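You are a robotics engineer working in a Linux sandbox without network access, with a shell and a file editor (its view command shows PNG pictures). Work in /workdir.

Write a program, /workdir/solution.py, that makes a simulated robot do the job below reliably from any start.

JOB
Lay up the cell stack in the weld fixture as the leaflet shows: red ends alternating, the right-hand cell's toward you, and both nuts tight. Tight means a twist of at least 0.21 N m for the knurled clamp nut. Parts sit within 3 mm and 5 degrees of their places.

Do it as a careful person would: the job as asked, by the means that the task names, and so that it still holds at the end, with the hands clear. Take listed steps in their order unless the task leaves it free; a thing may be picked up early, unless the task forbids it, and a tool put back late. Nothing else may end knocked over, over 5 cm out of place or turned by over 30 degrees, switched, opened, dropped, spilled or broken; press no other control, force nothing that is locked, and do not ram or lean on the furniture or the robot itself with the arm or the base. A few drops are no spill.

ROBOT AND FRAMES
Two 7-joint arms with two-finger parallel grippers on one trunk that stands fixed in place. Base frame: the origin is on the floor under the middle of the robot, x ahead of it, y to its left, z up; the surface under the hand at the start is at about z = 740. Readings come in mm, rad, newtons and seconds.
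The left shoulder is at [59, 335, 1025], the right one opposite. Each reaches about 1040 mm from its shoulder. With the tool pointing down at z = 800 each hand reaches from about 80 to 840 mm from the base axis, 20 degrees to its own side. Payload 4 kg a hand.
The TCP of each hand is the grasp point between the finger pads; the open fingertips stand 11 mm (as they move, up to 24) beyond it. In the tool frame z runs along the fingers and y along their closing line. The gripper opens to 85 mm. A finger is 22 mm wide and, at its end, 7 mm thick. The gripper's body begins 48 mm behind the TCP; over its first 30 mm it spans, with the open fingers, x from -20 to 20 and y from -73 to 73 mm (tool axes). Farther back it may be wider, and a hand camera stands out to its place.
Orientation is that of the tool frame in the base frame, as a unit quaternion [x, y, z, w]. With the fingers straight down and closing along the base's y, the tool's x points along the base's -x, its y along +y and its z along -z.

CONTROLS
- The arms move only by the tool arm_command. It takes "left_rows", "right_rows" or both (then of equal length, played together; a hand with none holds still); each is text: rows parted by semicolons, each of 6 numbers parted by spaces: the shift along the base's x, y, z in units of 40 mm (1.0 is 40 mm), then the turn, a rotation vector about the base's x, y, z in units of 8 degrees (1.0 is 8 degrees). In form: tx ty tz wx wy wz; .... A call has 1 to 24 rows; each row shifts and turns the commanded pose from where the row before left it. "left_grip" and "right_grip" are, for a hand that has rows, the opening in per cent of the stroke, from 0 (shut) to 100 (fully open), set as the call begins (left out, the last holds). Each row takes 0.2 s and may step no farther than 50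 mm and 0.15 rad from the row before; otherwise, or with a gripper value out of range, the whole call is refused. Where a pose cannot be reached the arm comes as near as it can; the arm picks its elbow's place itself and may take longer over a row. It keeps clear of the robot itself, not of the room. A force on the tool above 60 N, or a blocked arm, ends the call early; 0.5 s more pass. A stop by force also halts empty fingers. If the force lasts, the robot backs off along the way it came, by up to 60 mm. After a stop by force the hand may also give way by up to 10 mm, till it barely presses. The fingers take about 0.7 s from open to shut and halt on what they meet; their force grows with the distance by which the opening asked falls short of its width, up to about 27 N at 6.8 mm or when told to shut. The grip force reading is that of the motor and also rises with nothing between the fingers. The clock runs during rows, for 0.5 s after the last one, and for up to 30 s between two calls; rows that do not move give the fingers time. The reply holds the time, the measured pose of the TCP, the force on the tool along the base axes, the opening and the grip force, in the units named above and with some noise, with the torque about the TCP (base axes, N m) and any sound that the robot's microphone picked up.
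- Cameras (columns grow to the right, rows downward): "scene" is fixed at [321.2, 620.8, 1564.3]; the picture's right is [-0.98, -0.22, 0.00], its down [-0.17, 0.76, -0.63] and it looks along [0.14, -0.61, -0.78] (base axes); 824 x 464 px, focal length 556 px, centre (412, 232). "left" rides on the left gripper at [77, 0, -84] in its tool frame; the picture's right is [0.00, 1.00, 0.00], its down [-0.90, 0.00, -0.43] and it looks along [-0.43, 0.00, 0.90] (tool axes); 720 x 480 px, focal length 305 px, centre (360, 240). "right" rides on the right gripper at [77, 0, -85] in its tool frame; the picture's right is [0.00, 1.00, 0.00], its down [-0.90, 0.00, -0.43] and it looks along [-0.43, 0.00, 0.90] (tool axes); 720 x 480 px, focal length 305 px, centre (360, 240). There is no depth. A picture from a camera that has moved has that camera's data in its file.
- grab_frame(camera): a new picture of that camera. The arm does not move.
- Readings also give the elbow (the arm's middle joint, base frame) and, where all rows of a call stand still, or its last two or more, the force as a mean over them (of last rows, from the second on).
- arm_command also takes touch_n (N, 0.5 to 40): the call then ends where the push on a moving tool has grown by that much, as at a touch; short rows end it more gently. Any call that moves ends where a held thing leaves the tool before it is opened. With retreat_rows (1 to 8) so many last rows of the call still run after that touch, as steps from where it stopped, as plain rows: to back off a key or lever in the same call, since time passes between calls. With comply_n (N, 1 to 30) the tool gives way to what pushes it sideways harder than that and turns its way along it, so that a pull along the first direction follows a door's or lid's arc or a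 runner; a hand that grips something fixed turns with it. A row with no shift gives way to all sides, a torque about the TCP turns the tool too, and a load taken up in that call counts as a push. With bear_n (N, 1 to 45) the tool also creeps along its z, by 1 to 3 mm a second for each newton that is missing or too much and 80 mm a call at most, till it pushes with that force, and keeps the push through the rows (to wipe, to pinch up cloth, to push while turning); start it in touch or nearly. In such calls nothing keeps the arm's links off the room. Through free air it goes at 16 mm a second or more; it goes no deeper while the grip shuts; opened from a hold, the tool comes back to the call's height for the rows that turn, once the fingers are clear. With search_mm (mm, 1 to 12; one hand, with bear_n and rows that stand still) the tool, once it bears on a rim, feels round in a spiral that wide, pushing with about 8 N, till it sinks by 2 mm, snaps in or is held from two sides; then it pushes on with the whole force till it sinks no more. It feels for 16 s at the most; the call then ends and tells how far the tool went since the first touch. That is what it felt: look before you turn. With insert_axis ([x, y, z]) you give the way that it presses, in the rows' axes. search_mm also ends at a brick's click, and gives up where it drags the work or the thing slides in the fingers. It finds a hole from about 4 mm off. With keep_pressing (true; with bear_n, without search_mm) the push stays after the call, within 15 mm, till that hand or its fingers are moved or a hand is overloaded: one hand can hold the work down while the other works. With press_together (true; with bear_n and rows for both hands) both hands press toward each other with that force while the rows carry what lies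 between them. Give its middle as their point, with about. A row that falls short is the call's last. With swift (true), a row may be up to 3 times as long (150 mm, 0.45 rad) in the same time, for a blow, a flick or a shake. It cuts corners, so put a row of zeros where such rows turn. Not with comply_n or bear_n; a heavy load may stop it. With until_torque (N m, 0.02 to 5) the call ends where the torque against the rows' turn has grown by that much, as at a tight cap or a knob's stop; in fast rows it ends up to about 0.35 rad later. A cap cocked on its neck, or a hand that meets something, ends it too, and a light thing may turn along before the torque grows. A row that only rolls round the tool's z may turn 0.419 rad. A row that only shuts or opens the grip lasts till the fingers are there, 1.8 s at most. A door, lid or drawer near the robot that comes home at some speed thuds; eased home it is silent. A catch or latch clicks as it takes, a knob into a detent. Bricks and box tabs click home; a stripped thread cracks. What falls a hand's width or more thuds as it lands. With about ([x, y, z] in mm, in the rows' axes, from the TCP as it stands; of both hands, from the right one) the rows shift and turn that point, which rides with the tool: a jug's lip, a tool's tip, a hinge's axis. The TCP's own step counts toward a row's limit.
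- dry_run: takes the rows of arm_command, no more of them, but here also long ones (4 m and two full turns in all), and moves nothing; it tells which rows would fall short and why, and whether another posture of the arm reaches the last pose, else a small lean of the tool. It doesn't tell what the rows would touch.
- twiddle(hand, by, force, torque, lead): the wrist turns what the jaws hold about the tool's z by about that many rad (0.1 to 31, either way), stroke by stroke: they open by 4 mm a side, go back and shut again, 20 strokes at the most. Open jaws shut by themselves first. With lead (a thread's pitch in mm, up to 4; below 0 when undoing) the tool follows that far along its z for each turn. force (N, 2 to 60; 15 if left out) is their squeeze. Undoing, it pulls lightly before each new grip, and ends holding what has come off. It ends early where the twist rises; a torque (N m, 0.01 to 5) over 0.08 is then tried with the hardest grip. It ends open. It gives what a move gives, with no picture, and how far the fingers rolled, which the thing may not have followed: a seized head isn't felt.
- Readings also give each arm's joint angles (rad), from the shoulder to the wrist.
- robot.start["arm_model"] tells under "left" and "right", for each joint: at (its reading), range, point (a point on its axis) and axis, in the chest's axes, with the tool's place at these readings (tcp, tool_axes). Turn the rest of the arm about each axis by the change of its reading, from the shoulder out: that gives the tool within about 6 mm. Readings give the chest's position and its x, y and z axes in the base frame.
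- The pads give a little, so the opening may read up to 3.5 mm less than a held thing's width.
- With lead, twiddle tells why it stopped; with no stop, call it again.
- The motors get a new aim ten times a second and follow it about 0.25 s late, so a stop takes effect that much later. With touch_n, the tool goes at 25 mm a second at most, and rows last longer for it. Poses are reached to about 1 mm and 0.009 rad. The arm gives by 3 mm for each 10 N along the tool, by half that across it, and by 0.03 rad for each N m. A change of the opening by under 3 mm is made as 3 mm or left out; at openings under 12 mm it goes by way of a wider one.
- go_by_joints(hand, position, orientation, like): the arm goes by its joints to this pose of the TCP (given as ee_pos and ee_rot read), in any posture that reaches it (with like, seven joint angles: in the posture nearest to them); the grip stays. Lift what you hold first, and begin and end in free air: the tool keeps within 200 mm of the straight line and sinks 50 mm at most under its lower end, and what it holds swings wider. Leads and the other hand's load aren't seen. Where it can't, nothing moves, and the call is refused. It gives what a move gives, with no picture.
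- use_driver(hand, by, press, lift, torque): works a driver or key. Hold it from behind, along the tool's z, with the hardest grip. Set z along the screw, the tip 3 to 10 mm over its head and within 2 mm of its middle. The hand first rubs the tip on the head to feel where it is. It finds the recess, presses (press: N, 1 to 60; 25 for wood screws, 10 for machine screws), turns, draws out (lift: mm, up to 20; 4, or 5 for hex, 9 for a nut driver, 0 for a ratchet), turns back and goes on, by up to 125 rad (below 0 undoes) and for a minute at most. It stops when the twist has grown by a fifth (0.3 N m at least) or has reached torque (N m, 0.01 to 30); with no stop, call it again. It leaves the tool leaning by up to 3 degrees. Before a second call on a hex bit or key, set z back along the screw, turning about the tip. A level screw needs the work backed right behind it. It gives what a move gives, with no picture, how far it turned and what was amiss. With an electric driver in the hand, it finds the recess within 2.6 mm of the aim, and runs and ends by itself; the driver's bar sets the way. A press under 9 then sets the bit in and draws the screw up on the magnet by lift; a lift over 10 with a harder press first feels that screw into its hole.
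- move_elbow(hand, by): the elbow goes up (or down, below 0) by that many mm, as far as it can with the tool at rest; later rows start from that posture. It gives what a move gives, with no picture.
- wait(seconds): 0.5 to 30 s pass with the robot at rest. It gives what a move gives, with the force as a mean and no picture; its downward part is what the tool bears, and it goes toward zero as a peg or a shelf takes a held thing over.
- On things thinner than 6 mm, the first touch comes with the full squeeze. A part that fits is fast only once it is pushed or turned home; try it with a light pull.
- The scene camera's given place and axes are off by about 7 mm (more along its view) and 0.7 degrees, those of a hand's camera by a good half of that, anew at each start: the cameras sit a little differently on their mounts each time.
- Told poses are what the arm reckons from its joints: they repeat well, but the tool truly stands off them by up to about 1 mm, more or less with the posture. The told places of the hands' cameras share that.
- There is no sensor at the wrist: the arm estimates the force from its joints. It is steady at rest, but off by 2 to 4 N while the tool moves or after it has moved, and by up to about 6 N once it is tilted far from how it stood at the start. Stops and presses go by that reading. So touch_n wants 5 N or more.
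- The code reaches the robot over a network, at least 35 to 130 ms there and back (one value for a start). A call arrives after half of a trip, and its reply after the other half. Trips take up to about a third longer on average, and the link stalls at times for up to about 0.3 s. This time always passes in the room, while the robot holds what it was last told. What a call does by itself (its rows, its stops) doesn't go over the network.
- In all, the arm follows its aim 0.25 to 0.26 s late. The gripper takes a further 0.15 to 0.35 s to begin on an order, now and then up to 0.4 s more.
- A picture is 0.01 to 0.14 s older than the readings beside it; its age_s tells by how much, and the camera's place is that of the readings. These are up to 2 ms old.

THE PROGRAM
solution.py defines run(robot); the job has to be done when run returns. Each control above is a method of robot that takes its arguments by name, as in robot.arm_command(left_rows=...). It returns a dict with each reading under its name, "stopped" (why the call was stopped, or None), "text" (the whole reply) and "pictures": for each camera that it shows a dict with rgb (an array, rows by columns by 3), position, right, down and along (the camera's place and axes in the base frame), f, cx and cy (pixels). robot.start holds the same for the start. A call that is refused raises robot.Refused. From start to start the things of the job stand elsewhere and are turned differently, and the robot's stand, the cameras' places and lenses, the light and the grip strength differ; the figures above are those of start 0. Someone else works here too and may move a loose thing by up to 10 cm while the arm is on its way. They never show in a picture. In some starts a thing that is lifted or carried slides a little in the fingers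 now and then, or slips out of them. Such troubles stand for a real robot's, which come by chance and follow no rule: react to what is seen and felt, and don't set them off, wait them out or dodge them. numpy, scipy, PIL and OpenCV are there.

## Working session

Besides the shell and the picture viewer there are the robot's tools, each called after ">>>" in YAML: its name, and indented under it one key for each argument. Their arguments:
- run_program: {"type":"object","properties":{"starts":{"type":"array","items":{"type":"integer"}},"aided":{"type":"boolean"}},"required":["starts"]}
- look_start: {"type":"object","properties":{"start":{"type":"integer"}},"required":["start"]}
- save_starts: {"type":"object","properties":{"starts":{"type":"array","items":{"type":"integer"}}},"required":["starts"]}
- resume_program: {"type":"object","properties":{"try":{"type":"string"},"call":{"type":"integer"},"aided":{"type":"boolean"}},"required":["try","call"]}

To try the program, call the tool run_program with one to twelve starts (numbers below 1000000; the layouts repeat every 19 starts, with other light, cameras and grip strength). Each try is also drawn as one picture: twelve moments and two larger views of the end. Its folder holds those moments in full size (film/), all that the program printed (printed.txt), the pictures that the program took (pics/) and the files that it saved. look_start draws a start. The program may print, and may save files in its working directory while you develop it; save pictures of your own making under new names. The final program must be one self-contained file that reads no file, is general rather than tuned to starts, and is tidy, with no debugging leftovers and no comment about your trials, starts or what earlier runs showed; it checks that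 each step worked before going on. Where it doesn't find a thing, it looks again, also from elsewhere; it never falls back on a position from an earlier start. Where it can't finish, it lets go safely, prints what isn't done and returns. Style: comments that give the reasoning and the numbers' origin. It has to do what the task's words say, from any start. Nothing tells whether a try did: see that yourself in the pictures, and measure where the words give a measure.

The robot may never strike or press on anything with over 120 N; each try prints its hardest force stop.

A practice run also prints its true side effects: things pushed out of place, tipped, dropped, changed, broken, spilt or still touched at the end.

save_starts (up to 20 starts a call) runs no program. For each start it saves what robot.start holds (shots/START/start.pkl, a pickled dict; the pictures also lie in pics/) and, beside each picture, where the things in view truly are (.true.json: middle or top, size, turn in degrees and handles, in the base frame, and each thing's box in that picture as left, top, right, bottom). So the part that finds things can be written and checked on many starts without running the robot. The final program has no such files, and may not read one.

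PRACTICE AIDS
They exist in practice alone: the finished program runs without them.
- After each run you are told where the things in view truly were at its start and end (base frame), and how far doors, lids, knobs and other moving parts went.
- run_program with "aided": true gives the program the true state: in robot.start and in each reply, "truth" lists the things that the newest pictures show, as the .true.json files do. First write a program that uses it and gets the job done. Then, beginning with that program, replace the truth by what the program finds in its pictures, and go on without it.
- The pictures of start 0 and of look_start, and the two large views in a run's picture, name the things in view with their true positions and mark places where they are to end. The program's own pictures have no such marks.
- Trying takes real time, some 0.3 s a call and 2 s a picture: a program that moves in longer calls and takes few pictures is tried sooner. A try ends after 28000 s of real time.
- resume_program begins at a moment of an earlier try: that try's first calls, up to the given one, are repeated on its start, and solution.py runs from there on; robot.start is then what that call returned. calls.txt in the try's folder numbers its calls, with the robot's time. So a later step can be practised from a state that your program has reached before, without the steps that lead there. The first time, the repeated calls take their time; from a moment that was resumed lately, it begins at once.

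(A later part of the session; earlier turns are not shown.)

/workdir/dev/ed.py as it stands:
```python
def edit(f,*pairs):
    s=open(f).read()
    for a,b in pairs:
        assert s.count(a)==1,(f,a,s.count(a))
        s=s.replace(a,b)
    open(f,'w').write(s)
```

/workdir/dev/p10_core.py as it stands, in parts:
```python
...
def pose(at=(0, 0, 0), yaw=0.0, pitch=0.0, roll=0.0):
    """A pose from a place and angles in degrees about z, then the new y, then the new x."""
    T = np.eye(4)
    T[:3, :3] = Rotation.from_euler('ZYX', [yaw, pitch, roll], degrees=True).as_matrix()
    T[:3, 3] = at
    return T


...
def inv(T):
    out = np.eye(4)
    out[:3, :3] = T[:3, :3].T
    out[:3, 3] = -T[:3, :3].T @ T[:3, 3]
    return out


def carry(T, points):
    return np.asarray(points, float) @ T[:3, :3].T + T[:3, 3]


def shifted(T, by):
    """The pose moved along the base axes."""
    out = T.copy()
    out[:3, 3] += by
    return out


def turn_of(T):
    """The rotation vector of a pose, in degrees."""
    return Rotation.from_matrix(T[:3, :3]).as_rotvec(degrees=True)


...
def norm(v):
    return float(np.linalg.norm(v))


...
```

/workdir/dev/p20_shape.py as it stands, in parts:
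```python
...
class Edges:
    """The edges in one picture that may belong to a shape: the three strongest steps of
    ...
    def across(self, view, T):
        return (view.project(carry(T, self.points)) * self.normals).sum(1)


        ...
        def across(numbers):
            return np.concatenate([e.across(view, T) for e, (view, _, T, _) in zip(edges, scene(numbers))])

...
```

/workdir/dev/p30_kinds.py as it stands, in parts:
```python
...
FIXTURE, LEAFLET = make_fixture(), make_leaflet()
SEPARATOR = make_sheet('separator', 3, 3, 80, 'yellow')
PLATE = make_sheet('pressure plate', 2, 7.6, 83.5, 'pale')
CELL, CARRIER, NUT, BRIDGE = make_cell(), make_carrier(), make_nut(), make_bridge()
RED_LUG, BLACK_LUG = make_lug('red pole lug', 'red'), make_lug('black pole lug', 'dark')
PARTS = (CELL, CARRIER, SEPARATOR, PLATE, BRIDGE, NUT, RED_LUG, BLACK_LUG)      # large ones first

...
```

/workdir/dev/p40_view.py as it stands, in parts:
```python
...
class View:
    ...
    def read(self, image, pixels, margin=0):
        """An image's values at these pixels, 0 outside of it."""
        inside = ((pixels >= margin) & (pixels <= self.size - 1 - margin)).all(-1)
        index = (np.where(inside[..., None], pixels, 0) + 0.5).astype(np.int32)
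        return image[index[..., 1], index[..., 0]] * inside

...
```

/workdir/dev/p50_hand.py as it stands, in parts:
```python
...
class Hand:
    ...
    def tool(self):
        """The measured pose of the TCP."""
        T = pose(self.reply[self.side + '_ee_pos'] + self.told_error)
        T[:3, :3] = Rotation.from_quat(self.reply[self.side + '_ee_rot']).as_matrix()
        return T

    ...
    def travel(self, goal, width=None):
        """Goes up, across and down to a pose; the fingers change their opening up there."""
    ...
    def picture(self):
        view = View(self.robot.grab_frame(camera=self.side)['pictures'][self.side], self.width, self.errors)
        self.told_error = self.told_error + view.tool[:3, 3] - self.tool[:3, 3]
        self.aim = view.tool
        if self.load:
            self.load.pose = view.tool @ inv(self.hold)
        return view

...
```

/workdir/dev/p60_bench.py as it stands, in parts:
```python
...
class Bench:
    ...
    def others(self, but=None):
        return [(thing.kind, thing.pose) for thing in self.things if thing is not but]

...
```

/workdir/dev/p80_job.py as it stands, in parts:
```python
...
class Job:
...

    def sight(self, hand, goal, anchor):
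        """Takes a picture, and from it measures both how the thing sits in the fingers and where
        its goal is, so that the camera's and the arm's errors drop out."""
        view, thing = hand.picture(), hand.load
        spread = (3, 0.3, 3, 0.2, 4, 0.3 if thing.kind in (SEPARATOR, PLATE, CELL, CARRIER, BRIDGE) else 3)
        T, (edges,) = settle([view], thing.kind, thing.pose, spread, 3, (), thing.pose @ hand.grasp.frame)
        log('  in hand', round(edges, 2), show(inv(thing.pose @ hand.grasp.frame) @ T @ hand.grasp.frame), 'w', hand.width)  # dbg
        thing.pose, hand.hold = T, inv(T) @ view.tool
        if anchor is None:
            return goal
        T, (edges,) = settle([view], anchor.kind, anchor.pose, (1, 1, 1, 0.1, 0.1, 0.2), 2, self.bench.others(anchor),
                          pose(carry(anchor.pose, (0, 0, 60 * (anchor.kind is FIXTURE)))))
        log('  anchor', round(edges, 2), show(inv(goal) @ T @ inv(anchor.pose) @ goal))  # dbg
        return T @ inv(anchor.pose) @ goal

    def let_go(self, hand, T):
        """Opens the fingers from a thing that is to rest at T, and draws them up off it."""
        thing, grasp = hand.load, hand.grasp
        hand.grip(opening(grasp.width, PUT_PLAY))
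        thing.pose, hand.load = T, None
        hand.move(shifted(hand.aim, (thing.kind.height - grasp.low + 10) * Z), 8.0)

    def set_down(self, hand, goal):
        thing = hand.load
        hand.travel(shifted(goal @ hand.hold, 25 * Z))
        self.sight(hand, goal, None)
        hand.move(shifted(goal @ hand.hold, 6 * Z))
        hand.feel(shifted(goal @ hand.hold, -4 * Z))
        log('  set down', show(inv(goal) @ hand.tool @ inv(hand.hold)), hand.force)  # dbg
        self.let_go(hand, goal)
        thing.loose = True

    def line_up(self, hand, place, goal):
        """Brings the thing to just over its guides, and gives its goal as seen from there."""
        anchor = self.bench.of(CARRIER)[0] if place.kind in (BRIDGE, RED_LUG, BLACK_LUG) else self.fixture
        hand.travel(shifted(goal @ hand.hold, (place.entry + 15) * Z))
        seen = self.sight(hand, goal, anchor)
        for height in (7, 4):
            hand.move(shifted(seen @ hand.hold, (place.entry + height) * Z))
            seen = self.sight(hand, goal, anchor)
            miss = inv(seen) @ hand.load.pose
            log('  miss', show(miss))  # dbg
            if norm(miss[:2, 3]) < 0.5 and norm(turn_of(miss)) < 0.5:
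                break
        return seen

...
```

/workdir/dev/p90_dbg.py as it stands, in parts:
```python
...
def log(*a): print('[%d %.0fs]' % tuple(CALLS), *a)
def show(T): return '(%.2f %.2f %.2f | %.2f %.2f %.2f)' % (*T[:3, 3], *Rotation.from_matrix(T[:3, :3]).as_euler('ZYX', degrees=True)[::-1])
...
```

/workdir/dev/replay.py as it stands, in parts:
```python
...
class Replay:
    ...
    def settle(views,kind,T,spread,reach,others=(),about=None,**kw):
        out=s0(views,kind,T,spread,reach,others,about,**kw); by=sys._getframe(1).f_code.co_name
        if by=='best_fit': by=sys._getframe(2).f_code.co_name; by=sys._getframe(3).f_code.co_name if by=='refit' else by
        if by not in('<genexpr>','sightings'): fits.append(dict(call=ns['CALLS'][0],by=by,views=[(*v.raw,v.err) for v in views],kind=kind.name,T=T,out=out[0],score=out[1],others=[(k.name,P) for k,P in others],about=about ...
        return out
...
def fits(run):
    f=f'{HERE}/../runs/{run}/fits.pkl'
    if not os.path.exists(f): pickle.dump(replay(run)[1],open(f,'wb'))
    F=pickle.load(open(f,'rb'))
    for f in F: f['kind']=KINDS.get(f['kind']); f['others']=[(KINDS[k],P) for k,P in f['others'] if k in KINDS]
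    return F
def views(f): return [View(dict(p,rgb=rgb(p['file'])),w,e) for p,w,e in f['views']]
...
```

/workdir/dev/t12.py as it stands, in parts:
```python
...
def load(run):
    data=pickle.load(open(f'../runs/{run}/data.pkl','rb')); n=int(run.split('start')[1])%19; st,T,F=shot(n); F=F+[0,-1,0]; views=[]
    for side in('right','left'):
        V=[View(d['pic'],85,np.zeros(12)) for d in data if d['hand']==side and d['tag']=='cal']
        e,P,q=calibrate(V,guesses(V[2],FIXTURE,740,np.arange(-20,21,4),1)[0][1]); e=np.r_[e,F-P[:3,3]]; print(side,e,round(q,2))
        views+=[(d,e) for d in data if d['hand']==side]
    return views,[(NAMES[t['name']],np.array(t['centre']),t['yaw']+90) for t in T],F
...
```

```bash
cd /workdir/dev; cat replay.py t22.py ed.py lib.py build.py tape.py t20.py; ls ../runs; cat ../runs/012_start0/printed.txt | tail -70
```

```text
# replays a recorded try offline with the program that ran it, and keeps the inputs of every fit
from lib import *
import lib,sys,io,contextlib
from PIL import Image
class End(BaseException): pass
class Replay:
    class Refused(Exception): pass
    def __init__(s,run,stop=None):
        s.dir=f'{HERE}/../runs/{run}'; s.tape=pickle.load(open(s.dir+'/tape.pkl','rb')); s.i=0; s.stop=stop
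        s.files=sorted((f for f in glob.glob(s.dir+'/pics/*.png') if not os.path.basename(f).startswith('000')),key=lambda f:int(os.path.basename(f).split('_')[0])); s.k=0
        s.start=s.tape[0][2]
        for c,p in s.start['pictures'].items(): p['file']=f'{s.dir}/pics/000_{c}.png'; p['rgb']=rgb(p['file'])
    def __getattr__(s,name):
        def call(**kw):
            s.i+=1
            if s.i>=len(s.tape) or (s.stop and s.i>s.stop): raise End()
            n,k,r=s.tape[s.i]
            if n!=name: print('DIVERGED at',s.i,n,name,file=sys.stderr); raise End()
            if isinstance(r,str): raise s.Refused(r)
            r=dict(r)
            if r.get('pictures'):
                r['pictures']={c:dict(p,rgb=rgb(s.files[s.k]),file=s.files[s.k]) for c,p in r['pictures'].items()}; s.k+=1
            return r
        return call
def rgb(f): return np.array(Image.open(f).convert('RGB'))
KINDS={k.name:k for k in (*PARTS,FIXTURE,LEAFLET)}
def replay(run,stop=None,current=False,quiet=True):
    ns={}; exec(compile(open(f'{HERE}/../solution.py' if current else f'{HERE}/../runs/{run}/solution.py').read(),'sol','exec'),ns); fits=[]
    V=ns['View']; i0,c0,s0=V.__init__,V.correct,ns['settle']
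    def init(s,p,w,e): s.raw=({k:v for k,v in p.items() if k!='rgb'},w); i0(s,p,w,e)
    def corr(s,e): s.err=np.array(e); c0(s,e)
    def settle(views,kind,T,spread,reach,others=(),about=None,**kw):
        out=s0(views,kind,T,spread,reach,others,about,**kw); by=sys._getframe(1).f_code.co_name
        if by=='best_fit': by=sys._getframe(2).f_code.co_name; by=sys._getframe(3).f_code.co_name if by=='refit' else by
        if by not in('<genexpr>','sightings'): fits.append(dict(call=ns['CALLS'][0],by=by,views=[(*v.raw,v.err) for v in views],kind=kind.name,T=T,out=out[0],score=out[1],others=[(k.name,P) for k,P in others],about=about,spread=spread,reach=reach))
        return out
    V.__init__,V.correct,ns['settle']=init,corr,settle
    job=ns['Job'](ns['Recorder'](Replay(run,stop)))
    with contextlib.redirect_stdout(io.StringIO() if quiet else sys.stdout):
        try: job.do()
        except End: pass
        except ns['Trouble'] as t: print('Trouble',t)
    return job,fits,ns
def fits(run):
    f=f'{HERE}/../runs/{run}/fits.pkl'
    if not os.path.exists(f): pickle.dump(replay(run)[1],open(f,'wb'))
    F=pickle.load(open(f,'rb'))
    for f in F: f['kind']=KINDS.get(f['kind']); f['others']=[(KINDS[k],P) for k,P in f['others'] if k in KINDS]
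    return F
def views(f): return [View(dict(p,rgb=rgb(p['file'])),w,e) for p,w,e in f['views']]
def grid(ims,cols,scale=1):
    im=vs(*[hs(*ims[i:i+cols]) for i in range(0,len(ims),cols)])
    return cv2.resize(im,None,fx=scale,fy=scale,interpolation=cv2.INTER_AREA) if scale!=1 else im
if __name__=='__main__':
    replay(sys.argv[1],int(sys.argv[2]) if len(sys.argv)>2 else None,quiet=False)
from replay import *
run=sys.argv[1]; sel=sys.argv[2]; zoom=float(sys.argv[3]) if len(sys.argv)>3 else 1; pad=int(sys.argv[4]) if len(sys.argv)>4 else None; cols=int(sys.argv[5]) if len(sys.argv)>5 else 2
ims=[]
for f in fits(run):
    call,by,k,score=f['call'],f['by'],f['kind'],f['score']
    if eval(sel):
        v=views(f)[-1]; print(call,by,k.name,show(f['T']),show(f['out']),np.round(score,2),round(colour_at(v,k,f['out'],True),2) if k.patches else '')
        ims.append(overlay(v,[(k,f['out'],f['others'])],int(np.ceil(zoom)),pad))
save('../v/m.png',grid(ims[:12],cols,zoom/np.ceil(zoom)))
def edit(f,*pairs):
    s=open(f).read()
    for a,b in pairs:
        assert s.count(a)==1,(f,a,s.count(a))
        s=s.replace(a,b)
    open(f,'w').write(s)
import glob, os, pickle, json, time
HERE=os.path.dirname(os.path.abspath(__file__))
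for f in sorted(glob.glob(HERE+'/p[0-9]*.py')): exec(compile(open(f).read(),f,'exec'))
np.set_printoptions(precision=2,suppress=True,linewidth=170)
def save(n,im): cv2.imwrite(n,np.ascontiguousarray(im[...,::-1]))
def vs(*ims):
    w=max(i.shape[1] for i in ims); return np.vstack([np.pad(i,((0,4),(0,w-i.shape[1]),(0,0))) for i in ims])
def hs(*ims):
    w=max(i.shape[0] for i in ims); return np.hstack([np.pad(i,((0,w-i.shape[0]),(0,4),(0,0))) for i in ims])
def overlay(v,items,zoom=2,pad=None,mask=False):
    im=np.clip(v.image,0,255).astype(np.uint8)
    if mask: im[v.open==0]=im[v.open==0]//2+np.uint8([60,0,60])
    im=cv2.resize(im,None,fx=zoom,fy=zoom,interpolation=cv2.INTER_CUBIC); A=[np.zeros((0,2))]
    for shape,T,others in items:
        e=Edges(v,shape,T,2,others); uv=v.project(carry(T,e.points)); A.append(uv)
        met=(e.strength*np.exp(-.5*((e.found-e.across(v,T)[:,None])/.8)**2)).max(1,initial=0)
        for p,m in zip(uv,met): cv2.circle(im,tuple(np.round(((p+.5)*zoom-.5)*16).astype(int)),18,(0,255,0) if m>.4 else (255,0,255),-1,cv2.LINE_AA,4)
    A=np.concatenate(A)
    if pad is not None and len(A):
        lo=np.maximum(A.min(0)-pad,0).astype(int)*zoom; hi=(A.max(0)+pad).astype(int)*zoom; im=im[lo[1]:hi[1],lo[0]:hi[0]]
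    return np.ascontiguousarray(im[::-1,::-1])
def shot(n):
    st=pickle.load(open(f'{HERE}/../shots/{n}/start.pkl','rb')); T={}
    for c in ('scene','left','right'):
        for t in json.load(open(f'{HERE}/../shots/{n}/pics/000_{c}.true.json'))['things']: T[(t['name'],tuple(t['centre']))]=t
    px=[t['centre'] for t in T.values() if t['name']=='pressure plate']; F=np.array([px[0][0]-45,(px[0][1]+px[1][1])/2+261,740])
    return st,list(T.values()),F
import glob,sys
final='--final' in sys.argv
parts=sorted(glob.glob('/workdir/dev/p[0-9]*.py'))
src=''.join(open(f).read() for f in parts if not(final and 'dbg' in f))
if final: src=''.join(l for l in src.splitlines(True) if not l.rstrip().endswith('# dbg'))
for extra in sys.argv[1:]:
    if extra!='--final': src+='\n\n'+open('/workdir/dev/'+extra).read()
open('/workdir/solution.py','w').write(src); compile(src,'s','exec'); print(len(src.splitlines()),'lines')
import pickle,sys,numpy as np
T=pickle.load(open(f'/workdir/runs/{sys.argv[1]}/tape.pkl','rb'))
for i in sys.argv[2:]:
    n,k,r=T[int(i)]; print('---',i,n,{a:(b if not isinstance(b,str) else b[:150]+'...%d rows'%(b.count(';')+1)) for a,b in k.items()}); print(r if isinstance(r,str) else r['text'])
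# offline planner test on true layouts
from lib import *
import sys
from t12 import NAMES
class R: pass
for n in (map(int,sys.argv[1:]) if len(sys.argv)>1 else range(19)):
    st,T,F=shot(n); r=R(); r.start=st; hands=[Hand(r,'right'),Hand(r,'left')]
    B=Bench(); B.bare[:]=True; Fp=pose(F); B.things.append(Thing(FIXTURE,Fp,False)); B.things.append(Thing(LEAFLET,pose(F+[205,10,0]),False))
    G=B.GRID[:,:,0]-F
    B.bare&=~((G[...,0]<-255)|((G[...,0]>-45)&(G[...,0]<115)&(G[...,1]>150)&(G[...,1]<390))|((abs(G[...,0]-45)<90)&(G[...,1]<-157)&(G[...,1]>-370))|((abs(G[...,0])<97)&(abs(G[...,1])<117)))
    for t in T:
        k=NAMES[t['name']]; c=np.array(t['centre'],float)
        if k is CELL and c[2]<770: continue
        h={CELL:47,SEPARATOR:40,PLATE:42}.get(k); z=c[2]-h if h else 740
        B.things.append(Thing(k,pose((c[0],c[1],z),t['yaw']+90)))
    print('start',n,F); t0=time.time()
    for place in make_steps():
        for i in range(2):
            things=[t for t in B.of(place.kind) if t.loose]
            for pl in (direct_moves,staging_moves):
                mv=[m for t in things for m in pl(hands,B,t,place,Fp)]
                if mv: break
            if not mv:
                if things: print('   ',place.name,'NONE',[show(inv(Fp)@t.pose) for t in things])
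                break
            m=min(mv,key=lambda m:m.cost)
            if pl is staging_moves or m.cost>4 or len(sys.argv)>1: print('   ',place.name,pl.__name__,m.hand.side,'%.1f'%m.cost,m.grasp.yaw,m.grasp.lean,m.grasp.low,show(inv(Fp)@m.thing.pose),show(inv(Fp)@m.goal))
            m.thing.pose=m.goal
            if pl is direct_moves:
                m.thing.loose=False
                if place.kind is NUT: m.thing.pose=shifted(m.goal,-15*Z)
                break
    print('  t',round(time.time()-t0))
002_start9
003_start0
004_start1
005_start11
006_start15
006_start2
006_start8
006_start9
007_start0
008_start0
009_start0
010_start0
011_start0
012_start0
[7 13s] calibrated right [ 1.87 -2.17  6.56  0.41  0.02 -0.25  0.51 -0.15  0.61  0.    0.    0.99] 0.6812568341310293 (596.39 -114.95 739.01 | -0.11 -0.07 0.17)
[25 44s] calibrated left [-1.42 -0.35 -1.67  0.48  0.25  0.2   0.6  -0.08 -0.91 -0.47  0.58 -2.52] 0.7001398399984626 (596.86 -115.52 742.52 | -0.11 -0.07 -0.01)
[36 61s]   new cell (631.08 126.20 744.80 | 0.06 0.08 -0.12)
[36 61s]   new cell (631.57 184.36 745.04 | 0.02 -0.19 -0.07)
[36 61s]   new cell (631.46 242.39 744.94 | 0.10 -0.08 0.06)
[36 61s]   new cell (631.41 68.68 744.99 | 0.40 -0.15 0.06)
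[36 61s]   new busbar carrier (459.36 -378.61 739.65 | -0.34 0.07 5.97)
[36 61s]   new separator (641.88 -376.37 744.88 | 0.80 -0.12 0.10)
[36 61s]   new separator (641.78 -334.87 745.14 | -1.66 -0.17 0.21)
[36 61s]   new separator (641.19 -415.44 744.63 | -2.03 -0.10 0.00)
[36 61s]   new pressure plate (641.75 -455.26 744.20 | -0.18 -0.27 0.20)
[36 61s]   new pressure plate (642.04 -295.65 745.04 | -0.52 -0.20 0.22)
[36 61s]   new bridge busbar (410.65 273.96 738.79 | -0.03 0.04 109.77)
[36 61s]   new bridge busbar (609.46 348.36 738.81 | -0.12 0.01 128.79)
[36 61s]   new bridge busbar (416.37 140.01 738.90 | -0.05 -0.03 28.45)
[36 61s]   new clamp nut (445.38 -43.47 739.22 | 0.01 0.07 0.00)
[36 61s]   new clamp nut (431.12 -166.23 739.23 | 0.00 0.05 0.00)
[36 61s]   new red pole lug (393.64 17.53 739.54 | 0.02 0.05 -147.14)
[36 61s]   new black pole lug (502.46 73.67 739.21 | -0.14 -0.05 110.22)
[38 95s] middle separator direct_moves right cost 0.9 grasp 180 12 58 (641.88 -376.37 744.88 | 0.80 -0.12 0.10) -> (596.39 -114.95 754.00 | 0.00 0.00 -179.83)
[40 100s]   inspect True (-0.01 1.27 0.35 | 0.61 0.06 0.02)
[43 103s]   hover 0.77 1.0 (-0.43 0.17 -0.28 | 0.18 0.25 0.04) (641.43 -374.93 744.97 | 1.59 0.19 0.17)
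[46 108s]   gripped 3.0 22.5 [0.1 0.1 1. ] (0.16 -0.58 0.45 | 0.39 0.02 0.06)
[47 109s]   lifted 3.0 [-0.5  0.2 -2.7]
[52 120s]   in hand 0.59 (-0.25 0.03 0.03 | -0.02 2.35 -0.05) w 3.0
[52 120s]   anchor 0.64 (-0.25 0.14 -0.00 | 0.09 -0.01 -0.02)
[54 121s]   in hand 0.54 (-0.68 0.01 -0.14 | -0.01 1.31 -0.05) w 3.0
[54 121s]   anchor 0.63 (0.29 -0.00 -0.07 | 0.08 -0.03 -0.02)
[54 121s]   miss (2.24 0.29 54.56 | 0.09 -1.26 0.01)
[56 122s]   in hand 0.52 (-0.65 -0.01 -0.15 | -0.02 1.14 -0.03) w 3.0
[56 122s]   anchor 0.63 (0.23 -0.03 0.19 | 0.07 -0.01 -0.00)
[56 122s]   miss (2.10 0.43 52.01 | 0.10 -1.16 -0.07)
[58 126s]   fed True short 0 (-0.52 -0.14 26.47 | -0.00 0.36 -0.07) [-1.6 -0.5 -2.2]
Not done: the middle separator did not go in
[59 126s] real time 92 cpu 45
```

```bash
cd /workdir/dev; python3 t22.py 012_start0 "by=='sight' and k is SEPARATOR" 1.3
```

```text
52 sight separator (595.22 -116.33 817.25 | 0.25 -0.24 -179.77) (592.13 -116.33 817.35 | 0.27 -2.60 -179.83) [0.59] 0.74
54 sight separator (596.15 -115.16 808.61 | 0.16 0.02 -179.79) (593.89 -115.17 808.48 | 0.16 -1.29 -179.85) [0.54] 0.74
56 sight separator (596.10 -115.26 806.34 | 0.15 -0.03 -179.86) (594.08 -115.29 806.20 | 0.17 -1.17 -179.90) [0.52] 0.74
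```

View /workdir/v/m.png

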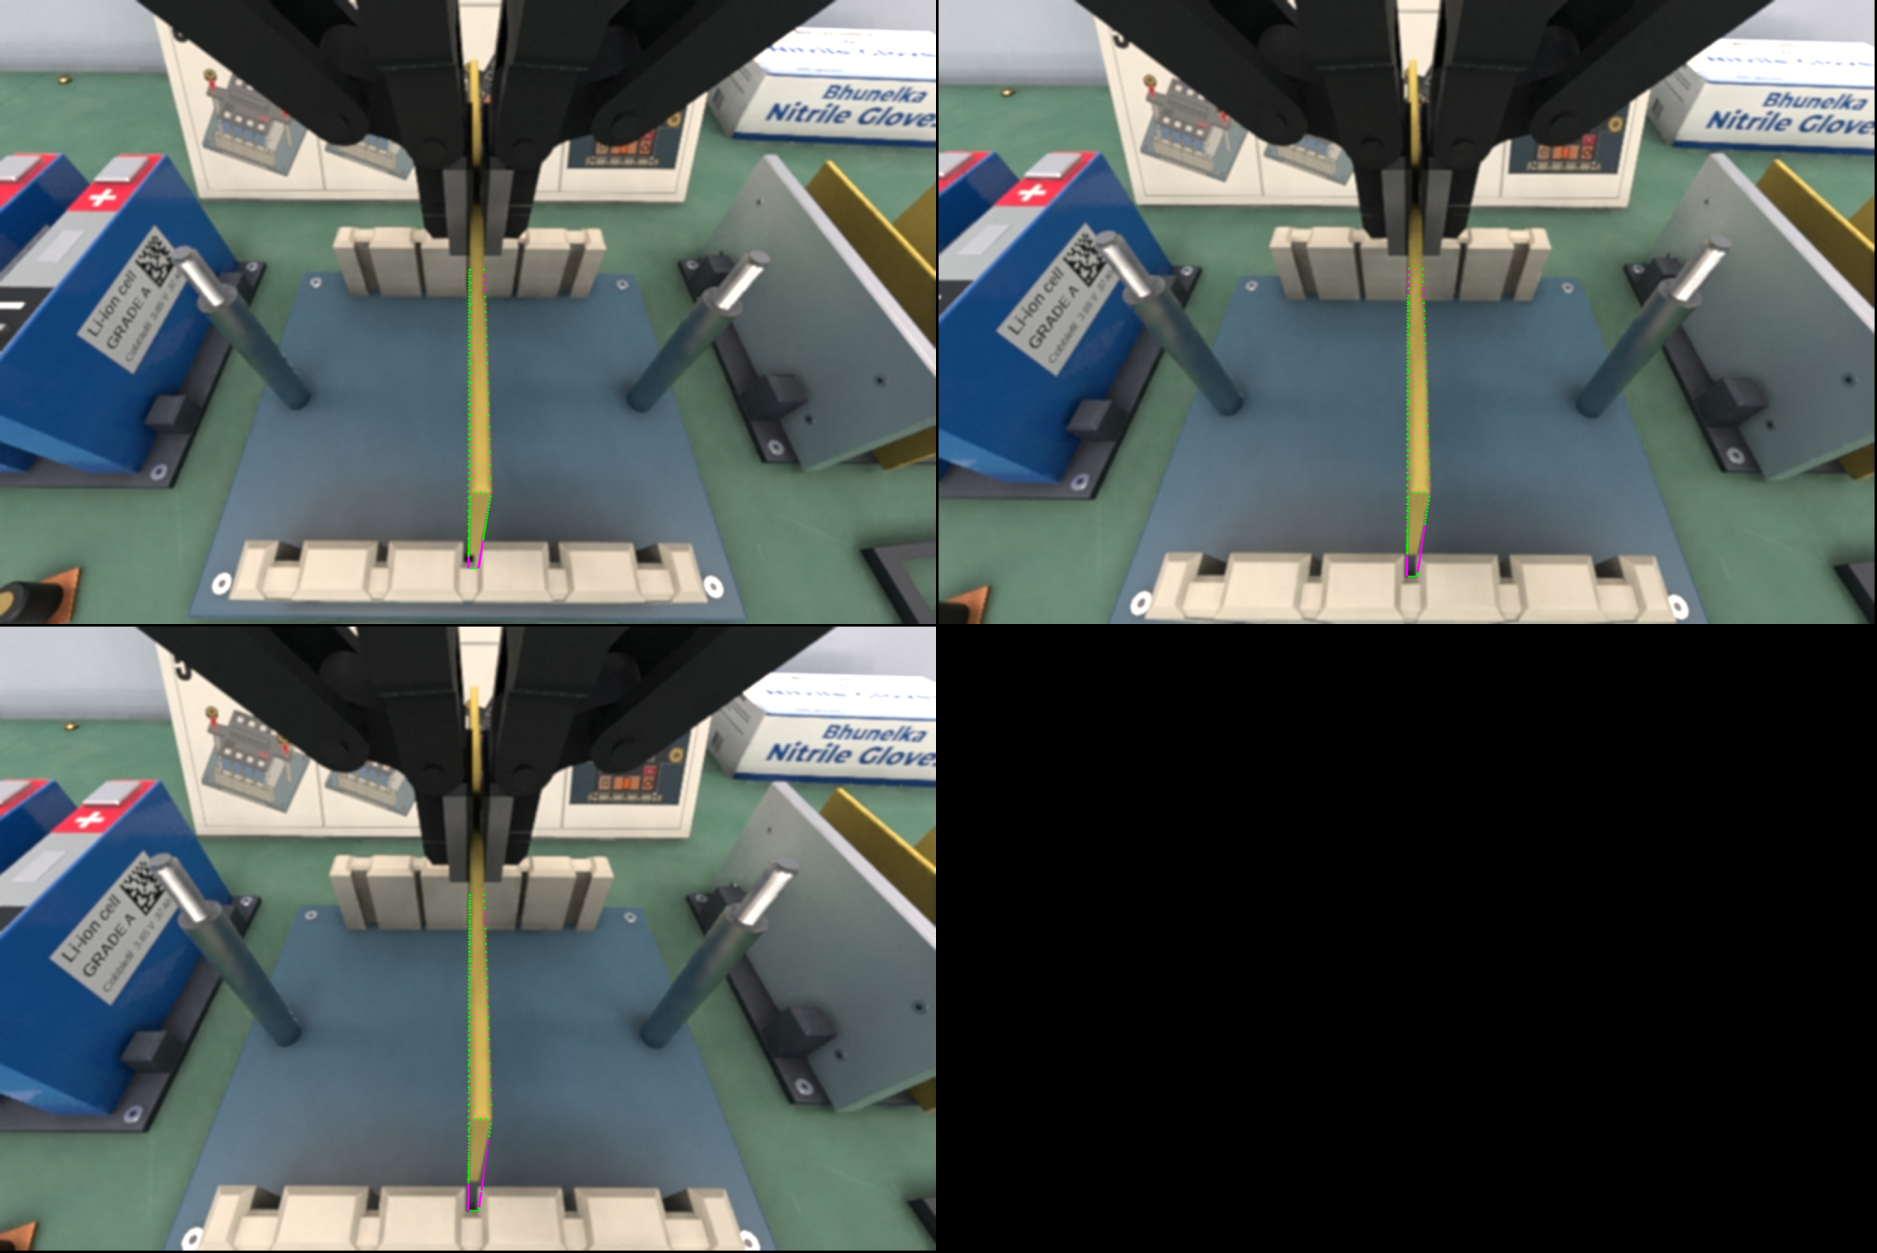

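```bash
cd /workdir/dev; python3 t22.py 010_start0 "by=='sight' and k is not FIXTURE and call in [f['call'] for f in fits(run) if f['by']=='sight' and f['kind'] is not FIXTURE][2::2]" 0.9 1000 3; cat ../runs/010_start0/printed.txt | grep -E "in hand|direct|fed|gripped" | head -70
```

```text
55 sight separator (595.50 -114.04 806.21 | 0.24 0.12 -0.06) (595.48 -114.04 806.32 | 0.24 0.11 -0.06) [0.65] 0.74
78 sight separator (595.81 -84.65 809.44 | -0.00 -0.20 0.03) (595.81 -84.66 809.59 | -0.01 -0.22 0.03) [0.65] 0.74
101 sight separator (595.27 -145.98 809.35 | -0.21 0.30 0.33) (595.25 -145.99 809.49 | -0.22 0.28 0.32) [0.65] 0.74
124 sight pressure plate (596.04 -51.07 817.97 | 0.14 -0.16 -0.12) (595.32 -51.08 818.05 | 0.14 -0.03 -0.13) [0.52] 0.74
128 sight pressure plate (595.46 -51.62 806.45 | 0.13 -0.01 -0.15) (595.44 -51.63 806.44 | 0.13 0.00 -0.15) [0.53] 0.74
151 sight pressure plate (595.92 -179.49 809.28 | -0.16 -0.24 0.06) (595.91 -179.45 809.30 | -0.14 -0.24 0.07) [0.45] 0.74
175 sight cell (598.26 -100.10 851.78 | 0.12 0.06 -179.95) (597.96 -100.14 851.54 | 0.06 0.07 -179.84) [0.59] 0.85
200 sight cell (598.21 -160.83 851.80 | 0.11 0.04 179.83) (598.12 -160.79 852.08 | 0.10 -0.00 -179.81) [0.62] 0.84
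204 sight cell (596.23 -159.83 840.47 | 0.14 -0.01 -179.75) (596.24 -159.87 840.47 | 0.17 0.00 -179.74) [0.61] 0.85
[37 62s] middle separator direct_moves right cost 0.3 grasp 0 18 58 (641.19 -377.34 744.95 | 0.17 -0.14 0.19) -> (596.00 -114.85 754.00 | 0.00 0.00 0.13)
[46 103s]   gripped 3.0 22.3 [-1.1  1.1  1.3] (-0.24 0.06 -0.36 | -0.13 -0.34 -0.03)
[51 111s]   in hand 0.65 (-0.14 -0.01 0.11 | -0.01 0.03 0.01) w 3.0
[53 112s]   in hand 0.66 (-0.04 0.01 0.13 | -0.00 -0.03 0.00) w 3.0
[55 113s]   in hand 0.65 (-0.04 -0.00 0.11 | -0.00 -0.01 0.00) w 3.0
[57 118s]   fed False short 0 (1.15 0.23 -0.63 | -0.02 -0.22 0.21) [0.3 1.3 4.4]
[63 124s] left separator direct_moves right cost 1.0 grasp 0 18 58 (641.34 -415.56 745.08 | -2.08 0.04 -0.06) -> (595.93 -84.52 754.00 | 0.00 0.00 0.13)
[71 135s]   gripped 3.0 22.0 [0.  1.9 1.2] (-0.73 -0.29 0.23 | 0.16 0.22 -0.12)
[76 143s]   in hand 0.65 (-0.11 -0.02 0.19 | -0.01 0.21 0.03) w 3.0
[78 144s]   in hand 0.65 (-0.03 -0.00 0.14 | -0.00 -0.02 0.01) w 3.0
[80 149s]   fed False short 0 (1.02 0.43 -1.05 | 0.21 -0.07 0.39) [-0.8 -0.7  4.1]
[86 155s] right separator direct_moves right cost 1.0 grasp 0 18 58 (641.32 -335.03 745.06 | -1.74 -0.18 0.16) -> (596.07 -145.18 754.00 | 0.00 0.00 0.13)
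[94 165s]   gripped 3.0 22.0 [0.3 1.3 1.6] (0.16 0.22 -0.14 | 0.10 -0.23 -0.04)
[99 172s]   in hand 0.63 (-0.30 -0.01 0.13 | -0.00 0.19 0.01) w 3.0
[101 173s]   in hand 0.65 (-0.04 -0.01 0.14 | -0.01 -0.02 -0.01) w 3.0
[103 174s]   in hand 0.66 (-0.04 0.00 0.17 | -0.00 -0.02 -0.00) w 3.0
[105 179s]   fed False short 0 (0.10 0.95 -0.99 | 0.38 -0.26 -0.19) [-1.7  0.   4.3]
[111 185s] left plate direct_moves right cost 3.0 grasp 0 18 72 (641.74 -455.29 744.62 | -0.18 -0.17 0.07) -> (595.86 -51.45 754.00 | 0.00 0.00 0.13)
[119 195s]   gripped 8.1 26.9 [ 0.2 -0.1  2.5] (0.70 0.16 0.30 | 0.19 0.18 -0.00)
[124 204s]   in hand 0.52 (-0.53 -0.01 0.08 | -0.00 0.14 -0.01) w 8.1
[126 205s]   in hand 0.53 (-0.01 -0.00 0.04 | -0.00 0.00 -0.00) w 8.1
[128 206s]   in hand 0.53 (-0.01 -0.00 -0.00 | -0.00 0.01 -0.00) w 8.1
[130 211s]   fed False short 0 (-0.11 0.12 -0.15 | -0.03 0.28 -0.04) [0.3 1.  3.5]
[136 217s] right plate direct_moves right cost 3.0 grasp 0 18 72 (641.56 -295.57 744.99 | -0.41 -0.12 0.10) -> (596.15 -178.25 754.00 | 0.00 0.00 0.13)
[144 228s]   gripped 8.1 26.2 [-0.4 -0.4  1.4] (-0.33 -0.48 0.38 | 0.06 -0.38 0.19)
[149 234s]   in hand 0.47 (0.18 0.00 0.01 | 0.01 -0.03 0.03) w 8.1
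[151 236s]   in hand 0.45 (-0.01 0.01 0.01 | 0.02 0.00 0.00) w 8.1
[153 236s]   in hand 0.47 (-0.00 0.02 0.02 | 0.02 -0.00 0.01) w 8.1
[155 241s]   fed False short 0 (-0.15 0.62 -0.08 | 0.38 0.31 0.16) [1.1 1.3 5.4]
[161 247s] cell 3 from the right direct_moves right cost 0.4 grasp 0 12 77 (631.07 68.82 745.13 | 0.48 -0.21 0.04) -> (595.97 -99.69 754.00 | 0.00 0.00 -179.87)
[169 257s]   gripped 26.3 27.1 [0.2 0.1 1.9] (-0.28 0.28 -0.08 | 0.29 -0.10 0.30)
[175 269s]   in hand 0.59 (0.31 0.12 -0.24 | -0.05 0.01 0.11) w 26.3
[177 270s]   in hand 0.59 (0.00 0.02 0.01 | -0.01 0.01 0.04) w 26.3
[179 276s]   fed False short 4 (0.58 -0.39 3.55 | -0.14 -0.02 0.05) [-0.5  0.7 -6.6]
[185 282s] cell 1 from the right direct_moves right cost 0.4 grasp 0 12 77 (630.73 126.06 744.89 | -0.02 0.04 -0.11) -> (596.11 -160.35 754.00 | 0.00 0.00 -179.87)
[194 296s]   gripped 26.3 26.3 [0.1 0.9 1.6] (-0.43 0.21 -0.36 | -0.17 0.10 0.22)
[200 309s]   in hand 0.62 (0.03 -0.03 0.27 | -0.01 -0.04 0.35) w 26.3
[202 310s]   in hand 0.61 (-0.01 0.00 -0.00 | 0.04 -0.01 0.06) w 26.3
[204 311s]   in hand 0.61 (0.01 -0.00 0.00 | 0.03 0.01 0.01) w 26.3
[206 317s]   fed False short 8 (0.30 0.28 7.48 | 0.01 -0.09 0.06) [-0.3  0.2 -6. ]
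[216 322s] cell 2 from the right direct_moves right cost 1.9 grasp 0 18 77 (631.36 184.40 745.17 | 0.05 -0.25 -0.03) -> (596.04 -130.02 754.00 | 0.00 0.00 0.13)
[225 337s]   gripped 26.3 26.6 [-0.7  1.6  2.3] (0.26 -0.17 0.36 | -0.05 0.14 -0.10)
```

View /workdir/v/m.png

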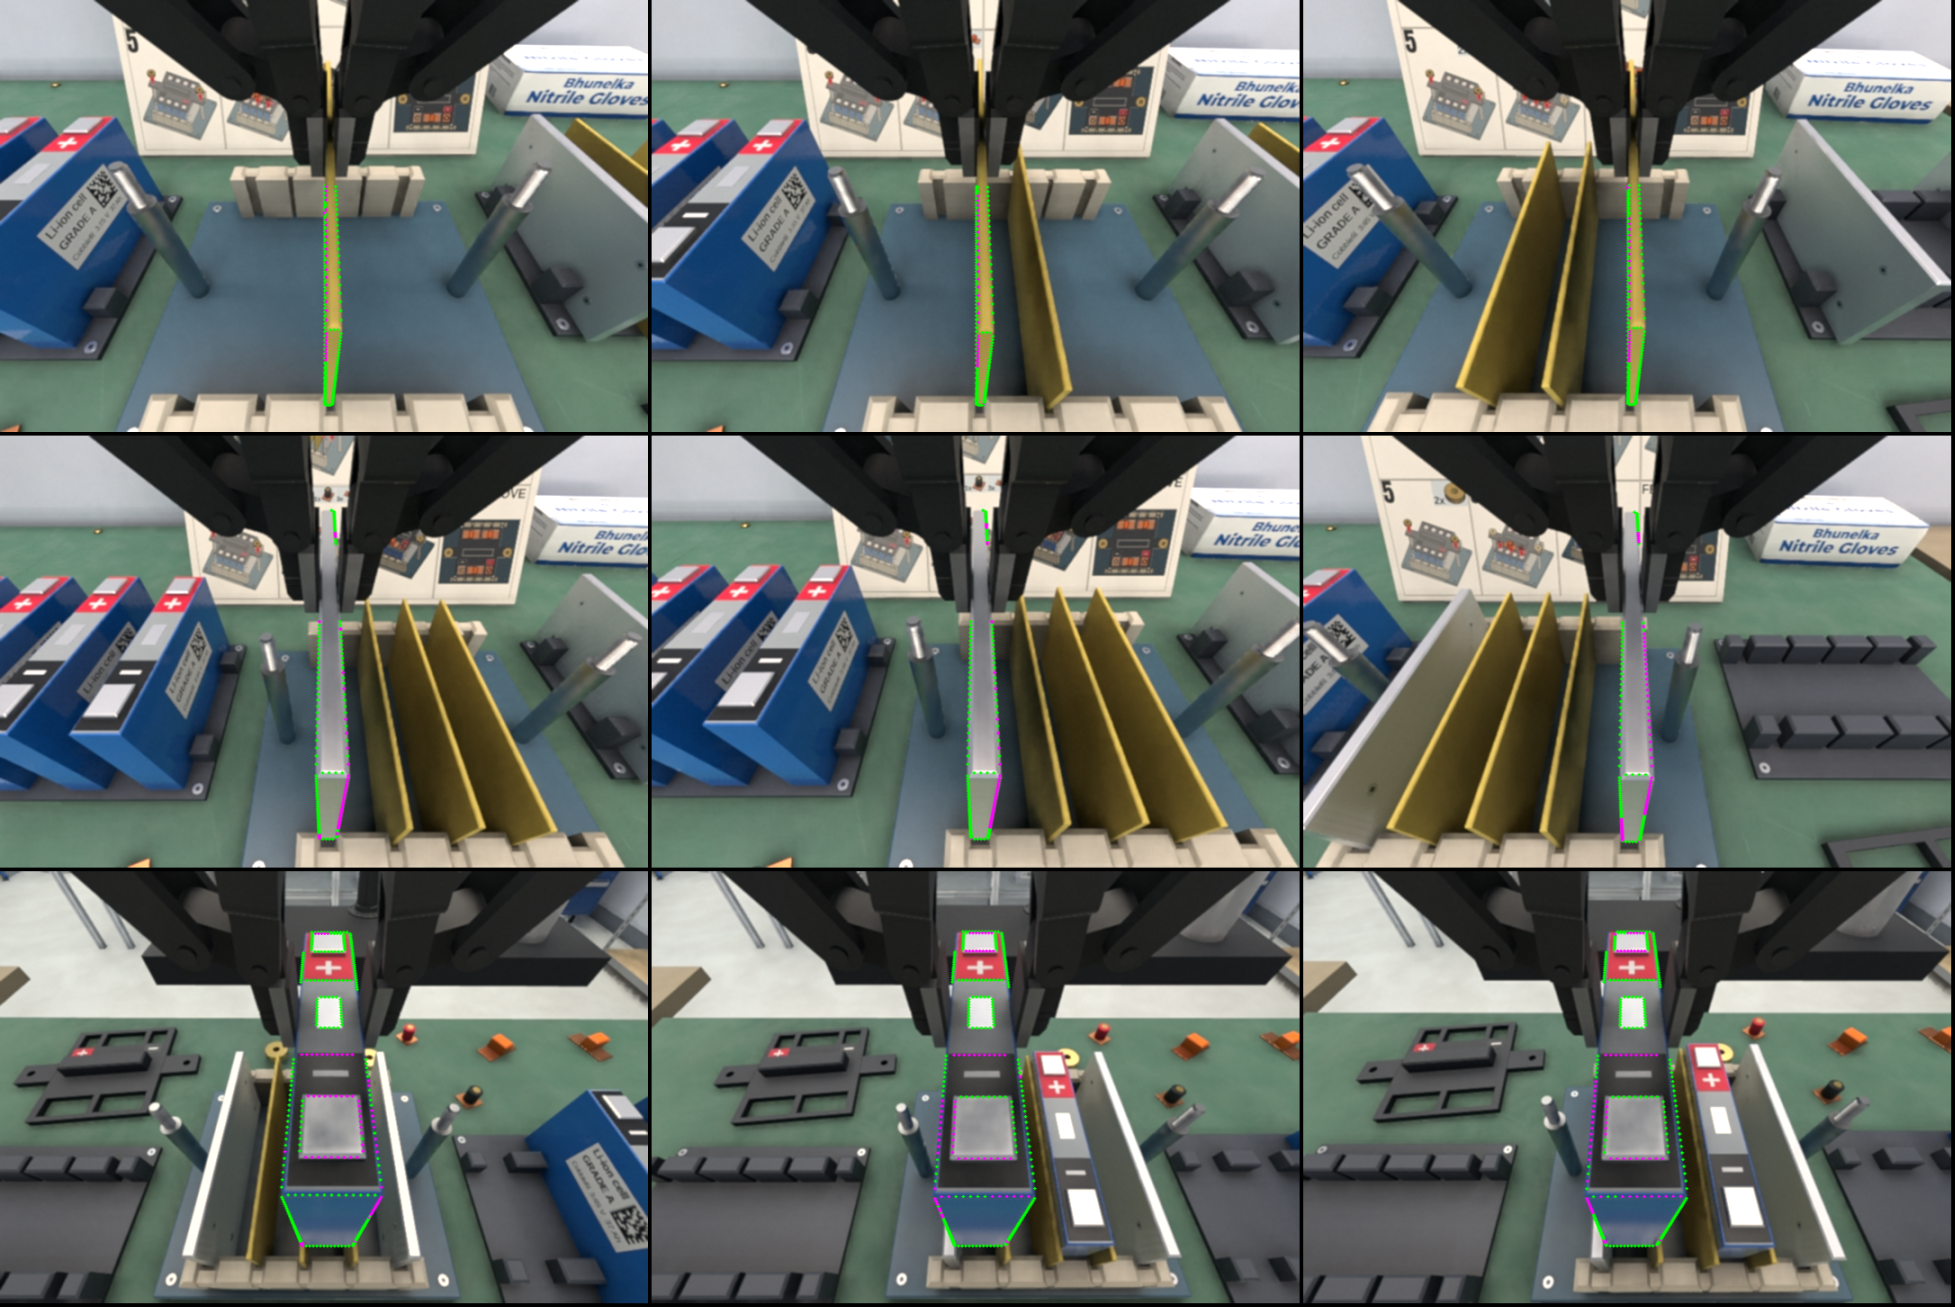

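```bash
cd /workdir/dev; cat > t24.py <<'E'
from replay import *
rng=np.random.default_rng(0)
def wscore(v,k,T):
    e=Edges(v,k,T,2); met=(e.strength*np.exp(-.5*((e.found-e.across(v,T)[:,None])/.8)**2)).max(1,initial=0)
    return (met*e.weights).sum()/(e.weights.sum()+1)
def search(v,k,T,about,mode):
    rest=inv(about)@T; out=[]
    for x,z,p in itertools.product((-4,0,4),(0,-6),(-8,-4,0,4,8)):
        A=about@pose((x,0,z),pitch=p)
        P,(s,)=settle([v],k,A@rest,(3,.3,4,.2,3,.3),3,(),A)
        out.append((s,wscore(v,k,P),P))
    return out
for run in sys.argv[1:]:
    last=None
    for f in fits(run):
        if f['by']=='sight' and f['kind'] is not FIXTURE:
            k=f['kind']; v=views(f)[-1]
            if last is None or f['call']-last>6: H=inv(v.tool)@f['T']; fr=inv(f['T'])@f['about']
            last=f['call']; T=v.tool@H; about=T@fr
            T0,(s0,)=settle([v],k,T,(.5,.3,.5,.2,.3,.3),1,(),about)
            t0=time.time(); A=about@pose((rng.uniform(-3,3),0,rng.uniform(0,6)),pitch=rng.uniform(-6,6))
            o=search(v,k,A@inv(fr),A,0)
            P1,(s1,)=settle([v],k,A@inv(fr),(.5,.3,.5,.2,.3,.3),1,(),A)
            a=max(o,key=lambda q:q[0]); b=max(o,key=lambda q:q[1])
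            d=lambda P:'%5.1f %5.1f %5.1f'%(*(inv(about)@P@fr)[[0,2],3],turn_of(inv(T)@P)[1])
            print(f['call'],k.name[:5],'H0',d(T0),'%.2f %.2f'%(s0,wscore(v,k,T0)),'| wrong %.2f %.2f'%(s1,wscore(v,k,P1)),'| best',d(a[2]),'%.2f'%a[0],'| wbest',d(b[2]),'%.2f'%b[1],'t%.1f'%(time.time()-t0))
E
python3 t24.py 012_start0 010_start0
```

```text
52 separ H0   0.3   0.0   0.1 0.67 0.48 | wrong 0.50 0.33 | best   0.6   1.9  -0.0 0.70 | wbest   0.6   1.9  -0.0 0.57 t0.4
54 separ H0   0.3   0.0   0.1 0.66 0.46 | wrong 0.37 0.26 | best   0.2   4.0   0.1 0.69 | wbest   0.2   4.0   0.1 0.56 t0.4
56 separ H0   0.3   0.0   0.1 0.67 0.47 | wrong 0.66 0.52 | best   0.2   4.0   0.1 0.70 | wbest   0.2   4.0   0.1 0.57 t0.4
51 separ H0  -0.1  -0.0   0.0 0.65 0.55 | wrong 0.46 0.31 | best  -1.4   4.5  -0.6 0.68 | wbest  -1.4   4.5  -0.6 0.55 t0.4
53 separ H0  -0.1  -0.0   0.0 0.65 0.56 | wrong 0.58 0.49 | best  -0.0  -0.2   0.1 0.65 | wbest  -0.0  -0.2   0.1 0.56 t0.4
55 separ H0  -0.1  -0.0   0.0 0.65 0.55 | wrong 0.60 0.45 | best  -3.0   4.7  -2.1 0.62 | wbest   0.9  -1.0   0.9 0.53 t0.4
76 separ H0  -0.1   0.0   0.1 0.64 0.53 | wrong 0.48 0.31 | best  -0.9   3.0  -0.2 0.67 | wbest  -0.9   3.0  -0.2 0.55 t0.4
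78 separ H0  -0.1   0.0   0.1 0.64 0.53 | wrong 0.66 0.48 | best  -2.4   4.0  -1.5 0.64 | wbest   0.6  -2.2   0.5 0.54 t0.4
99 separ H0  -0.2  -0.0   0.1 0.62 0.51 | wrong 0.49 0.42 | best  -3.0   2.9  -2.0 0.61 | wbest   3.6  -4.7  10.0 0.54 t0.4
101 separ H0  -0.2  -0.0   0.1 0.64 0.52 | wrong 0.49 0.31 | best  -1.5   4.3  -0.4 0.68 | wbest  -1.5   4.3  -0.4 0.55 t0.4
103 separ H0  -0.2  -0.0   0.1 0.65 0.53 | wrong 0.45 0.31 | best  -2.0   2.4  -1.1 0.67 | wbest  -0.2   2.0   0.6 0.54 t0.4
124 press H0  -0.4  -0.1   0.1 0.49 0.51 | wrong 0.37 0.29 | best  -2.3   2.7   1.6 0.62 | wbest  -2.3   2.7   1.6 0.56 t0.4
126 press H0  -0.4  -0.0   0.1 0.50 0.51 | wrong 0.43 0.33 | best   0.8   1.7   1.5 0.57 | wbest  -0.5   0.1   0.1 0.55 t0.4
128 press H0  -0.4  -0.1   0.1 0.50 0.51 | wrong 0.42 0.18 | best  -1.7   1.7   1.1 0.72 | wbest  -1.5   2.2   1.4 0.59 t0.4
149 press H0   0.1   0.0  -0.0 0.47 0.52 | wrong 0.34 0.17 | best  -2.4  -2.7  -2.7 0.54 | wbest   0.2   0.1  -0.0 0.52 t0.4
151 press H0   0.1   0.0  -0.0 0.44 0.50 | wrong 0.45 0.41 | best  -2.5  -2.7  -2.7 0.53 | wbest  -2.5  -2.7  -2.7 0.51 t0.4
153 press H0   0.1   0.0  -0.0 0.46 0.52 | wrong 0.31 0.25 | best  -2.9  -2.9  -3.0 0.54 | wbest  -0.4  -0.7  -0.7 0.52 t0.3
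175 cell H0   0.3  -0.2  -0.0 0.59 0.61 | wrong 0.23 0.20 | best   0.3  -0.2   0.0 0.59 | wbest   0.3  -0.3  -0.0 0.61 t0.6
177 cell H0   0.3  -0.2  -0.0 0.59 0.61 | wrong 0.59 0.59 | best   0.3  -0.2  -0.0 0.59 | wbest   0.3  -0.2   0.0 0.61 t0.6
200 cell H0   0.0   0.2  -0.0 0.62 0.62 | wrong 0.20 0.19 | best   0.0   0.3  -0.1 0.62 | wbest   0.0   0.3  -0.0 0.62 t0.6
202 cell H0   0.0   0.2  -0.0 0.61 0.61 | wrong 0.22 0.20 | best   0.0   0.3  -0.0 0.61 | wbest   0.0   0.3  -0.0 0.61 t0.5
204 cell H0   0.0   0.2  -0.0 0.61 0.62 | wrong 0.41 0.43 | best   0.0   0.3  -0.0 0.62 | wbest   0.1   0.3   0.0 0.62 t0.7
```

```bash
cd /workdir/dev; python3 - <<'E'
from ed import edit
s=open('p80_job.py').read()
a=s.index('    def sight(self'); b=s.index('    def let_go')
s=s[:a]+'''    def gauge(self, hand, view, reach):
        """Measures how the thing sits in the fingers; it may have slid by so many mm."""
        thing = hand.load
        spread = (3, 0.3, 3, 0.2, 4, 3 if thing.kind in LUGS else 0.3)
        T, (edges,) = settle([view], thing.kind, thing.pose, spread, reach, (), thing.pose @ hand.grasp.frame)
        log('  in hand', round(edges, 2), show(inv(thing.pose @ hand.grasp.frame) @ T @ hand.grasp.frame), 'w', hand.width)  # dbg
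        thing.pose, hand.hold = T, inv(T) @ view.tool

    def sight(self, hand, goal, anchor):
        """Takes a picture, and from it measures both the thing and its goal, so that the
        camera's and the arm's errors drop out."""
        view = hand.picture()
        # Close over the comb, a sheet's foot can't be told from the slot behind it.
        if hand.load.kind not in SHEETS:
            self.gauge(hand, view, 3)
        T, (edges,) = settle([view], anchor.kind, anchor.pose, (1, 1, 1, 0.1, 0.1, 0.2), 2, self.bench.others(anchor),
                             pose(carry(anchor.pose, (0, 0, 60 * (anchor.kind is FIXTURE)))))
        log('  anchor', round(edges, 2), show(inv(goal) @ T @ inv(anchor.pose) @ goal))  # dbg
        return T @ inv(anchor.pose) @ goal

'''+s[b:]
open('p80_job.py','w').write(s)
edit('p80_job.py',
('        self.sight(hand, goal, None)\n','        self.gauge(hand, hand.picture(), 7)\n'),
('''        hand.travel(shifted(goal @ hand.hold, (place.entry + 15) * Z))
        seen = self.sight(hand, goal, anchor)
        for height in (7, 4):
''','''        hand.travel(shifted(goal @ hand.hold, (place.entry + (70 if place.kind in SHEETS else 20)) * Z))
        self.gauge(hand, hand.picture(), 7)
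        seen = goal
        for height in (12, 7, 4):
'''),
("if norm(miss[:2, 3]) < 0.5 and norm(turn_of(miss)) < 0.5:","if height < 12 and norm(miss[:2, 3]) < 0.5 and norm(turn_of(miss)) < 0.5:"),
)
edit('p30_kinds.py',("PARTS = (CELL,","SHEETS, LUGS = (SEPARATOR, PLATE), (RED_LUG, BLACK_LUG)\nPARTS = (CELL,"))
E
python3 build.py
```

```text
1409 lines
```

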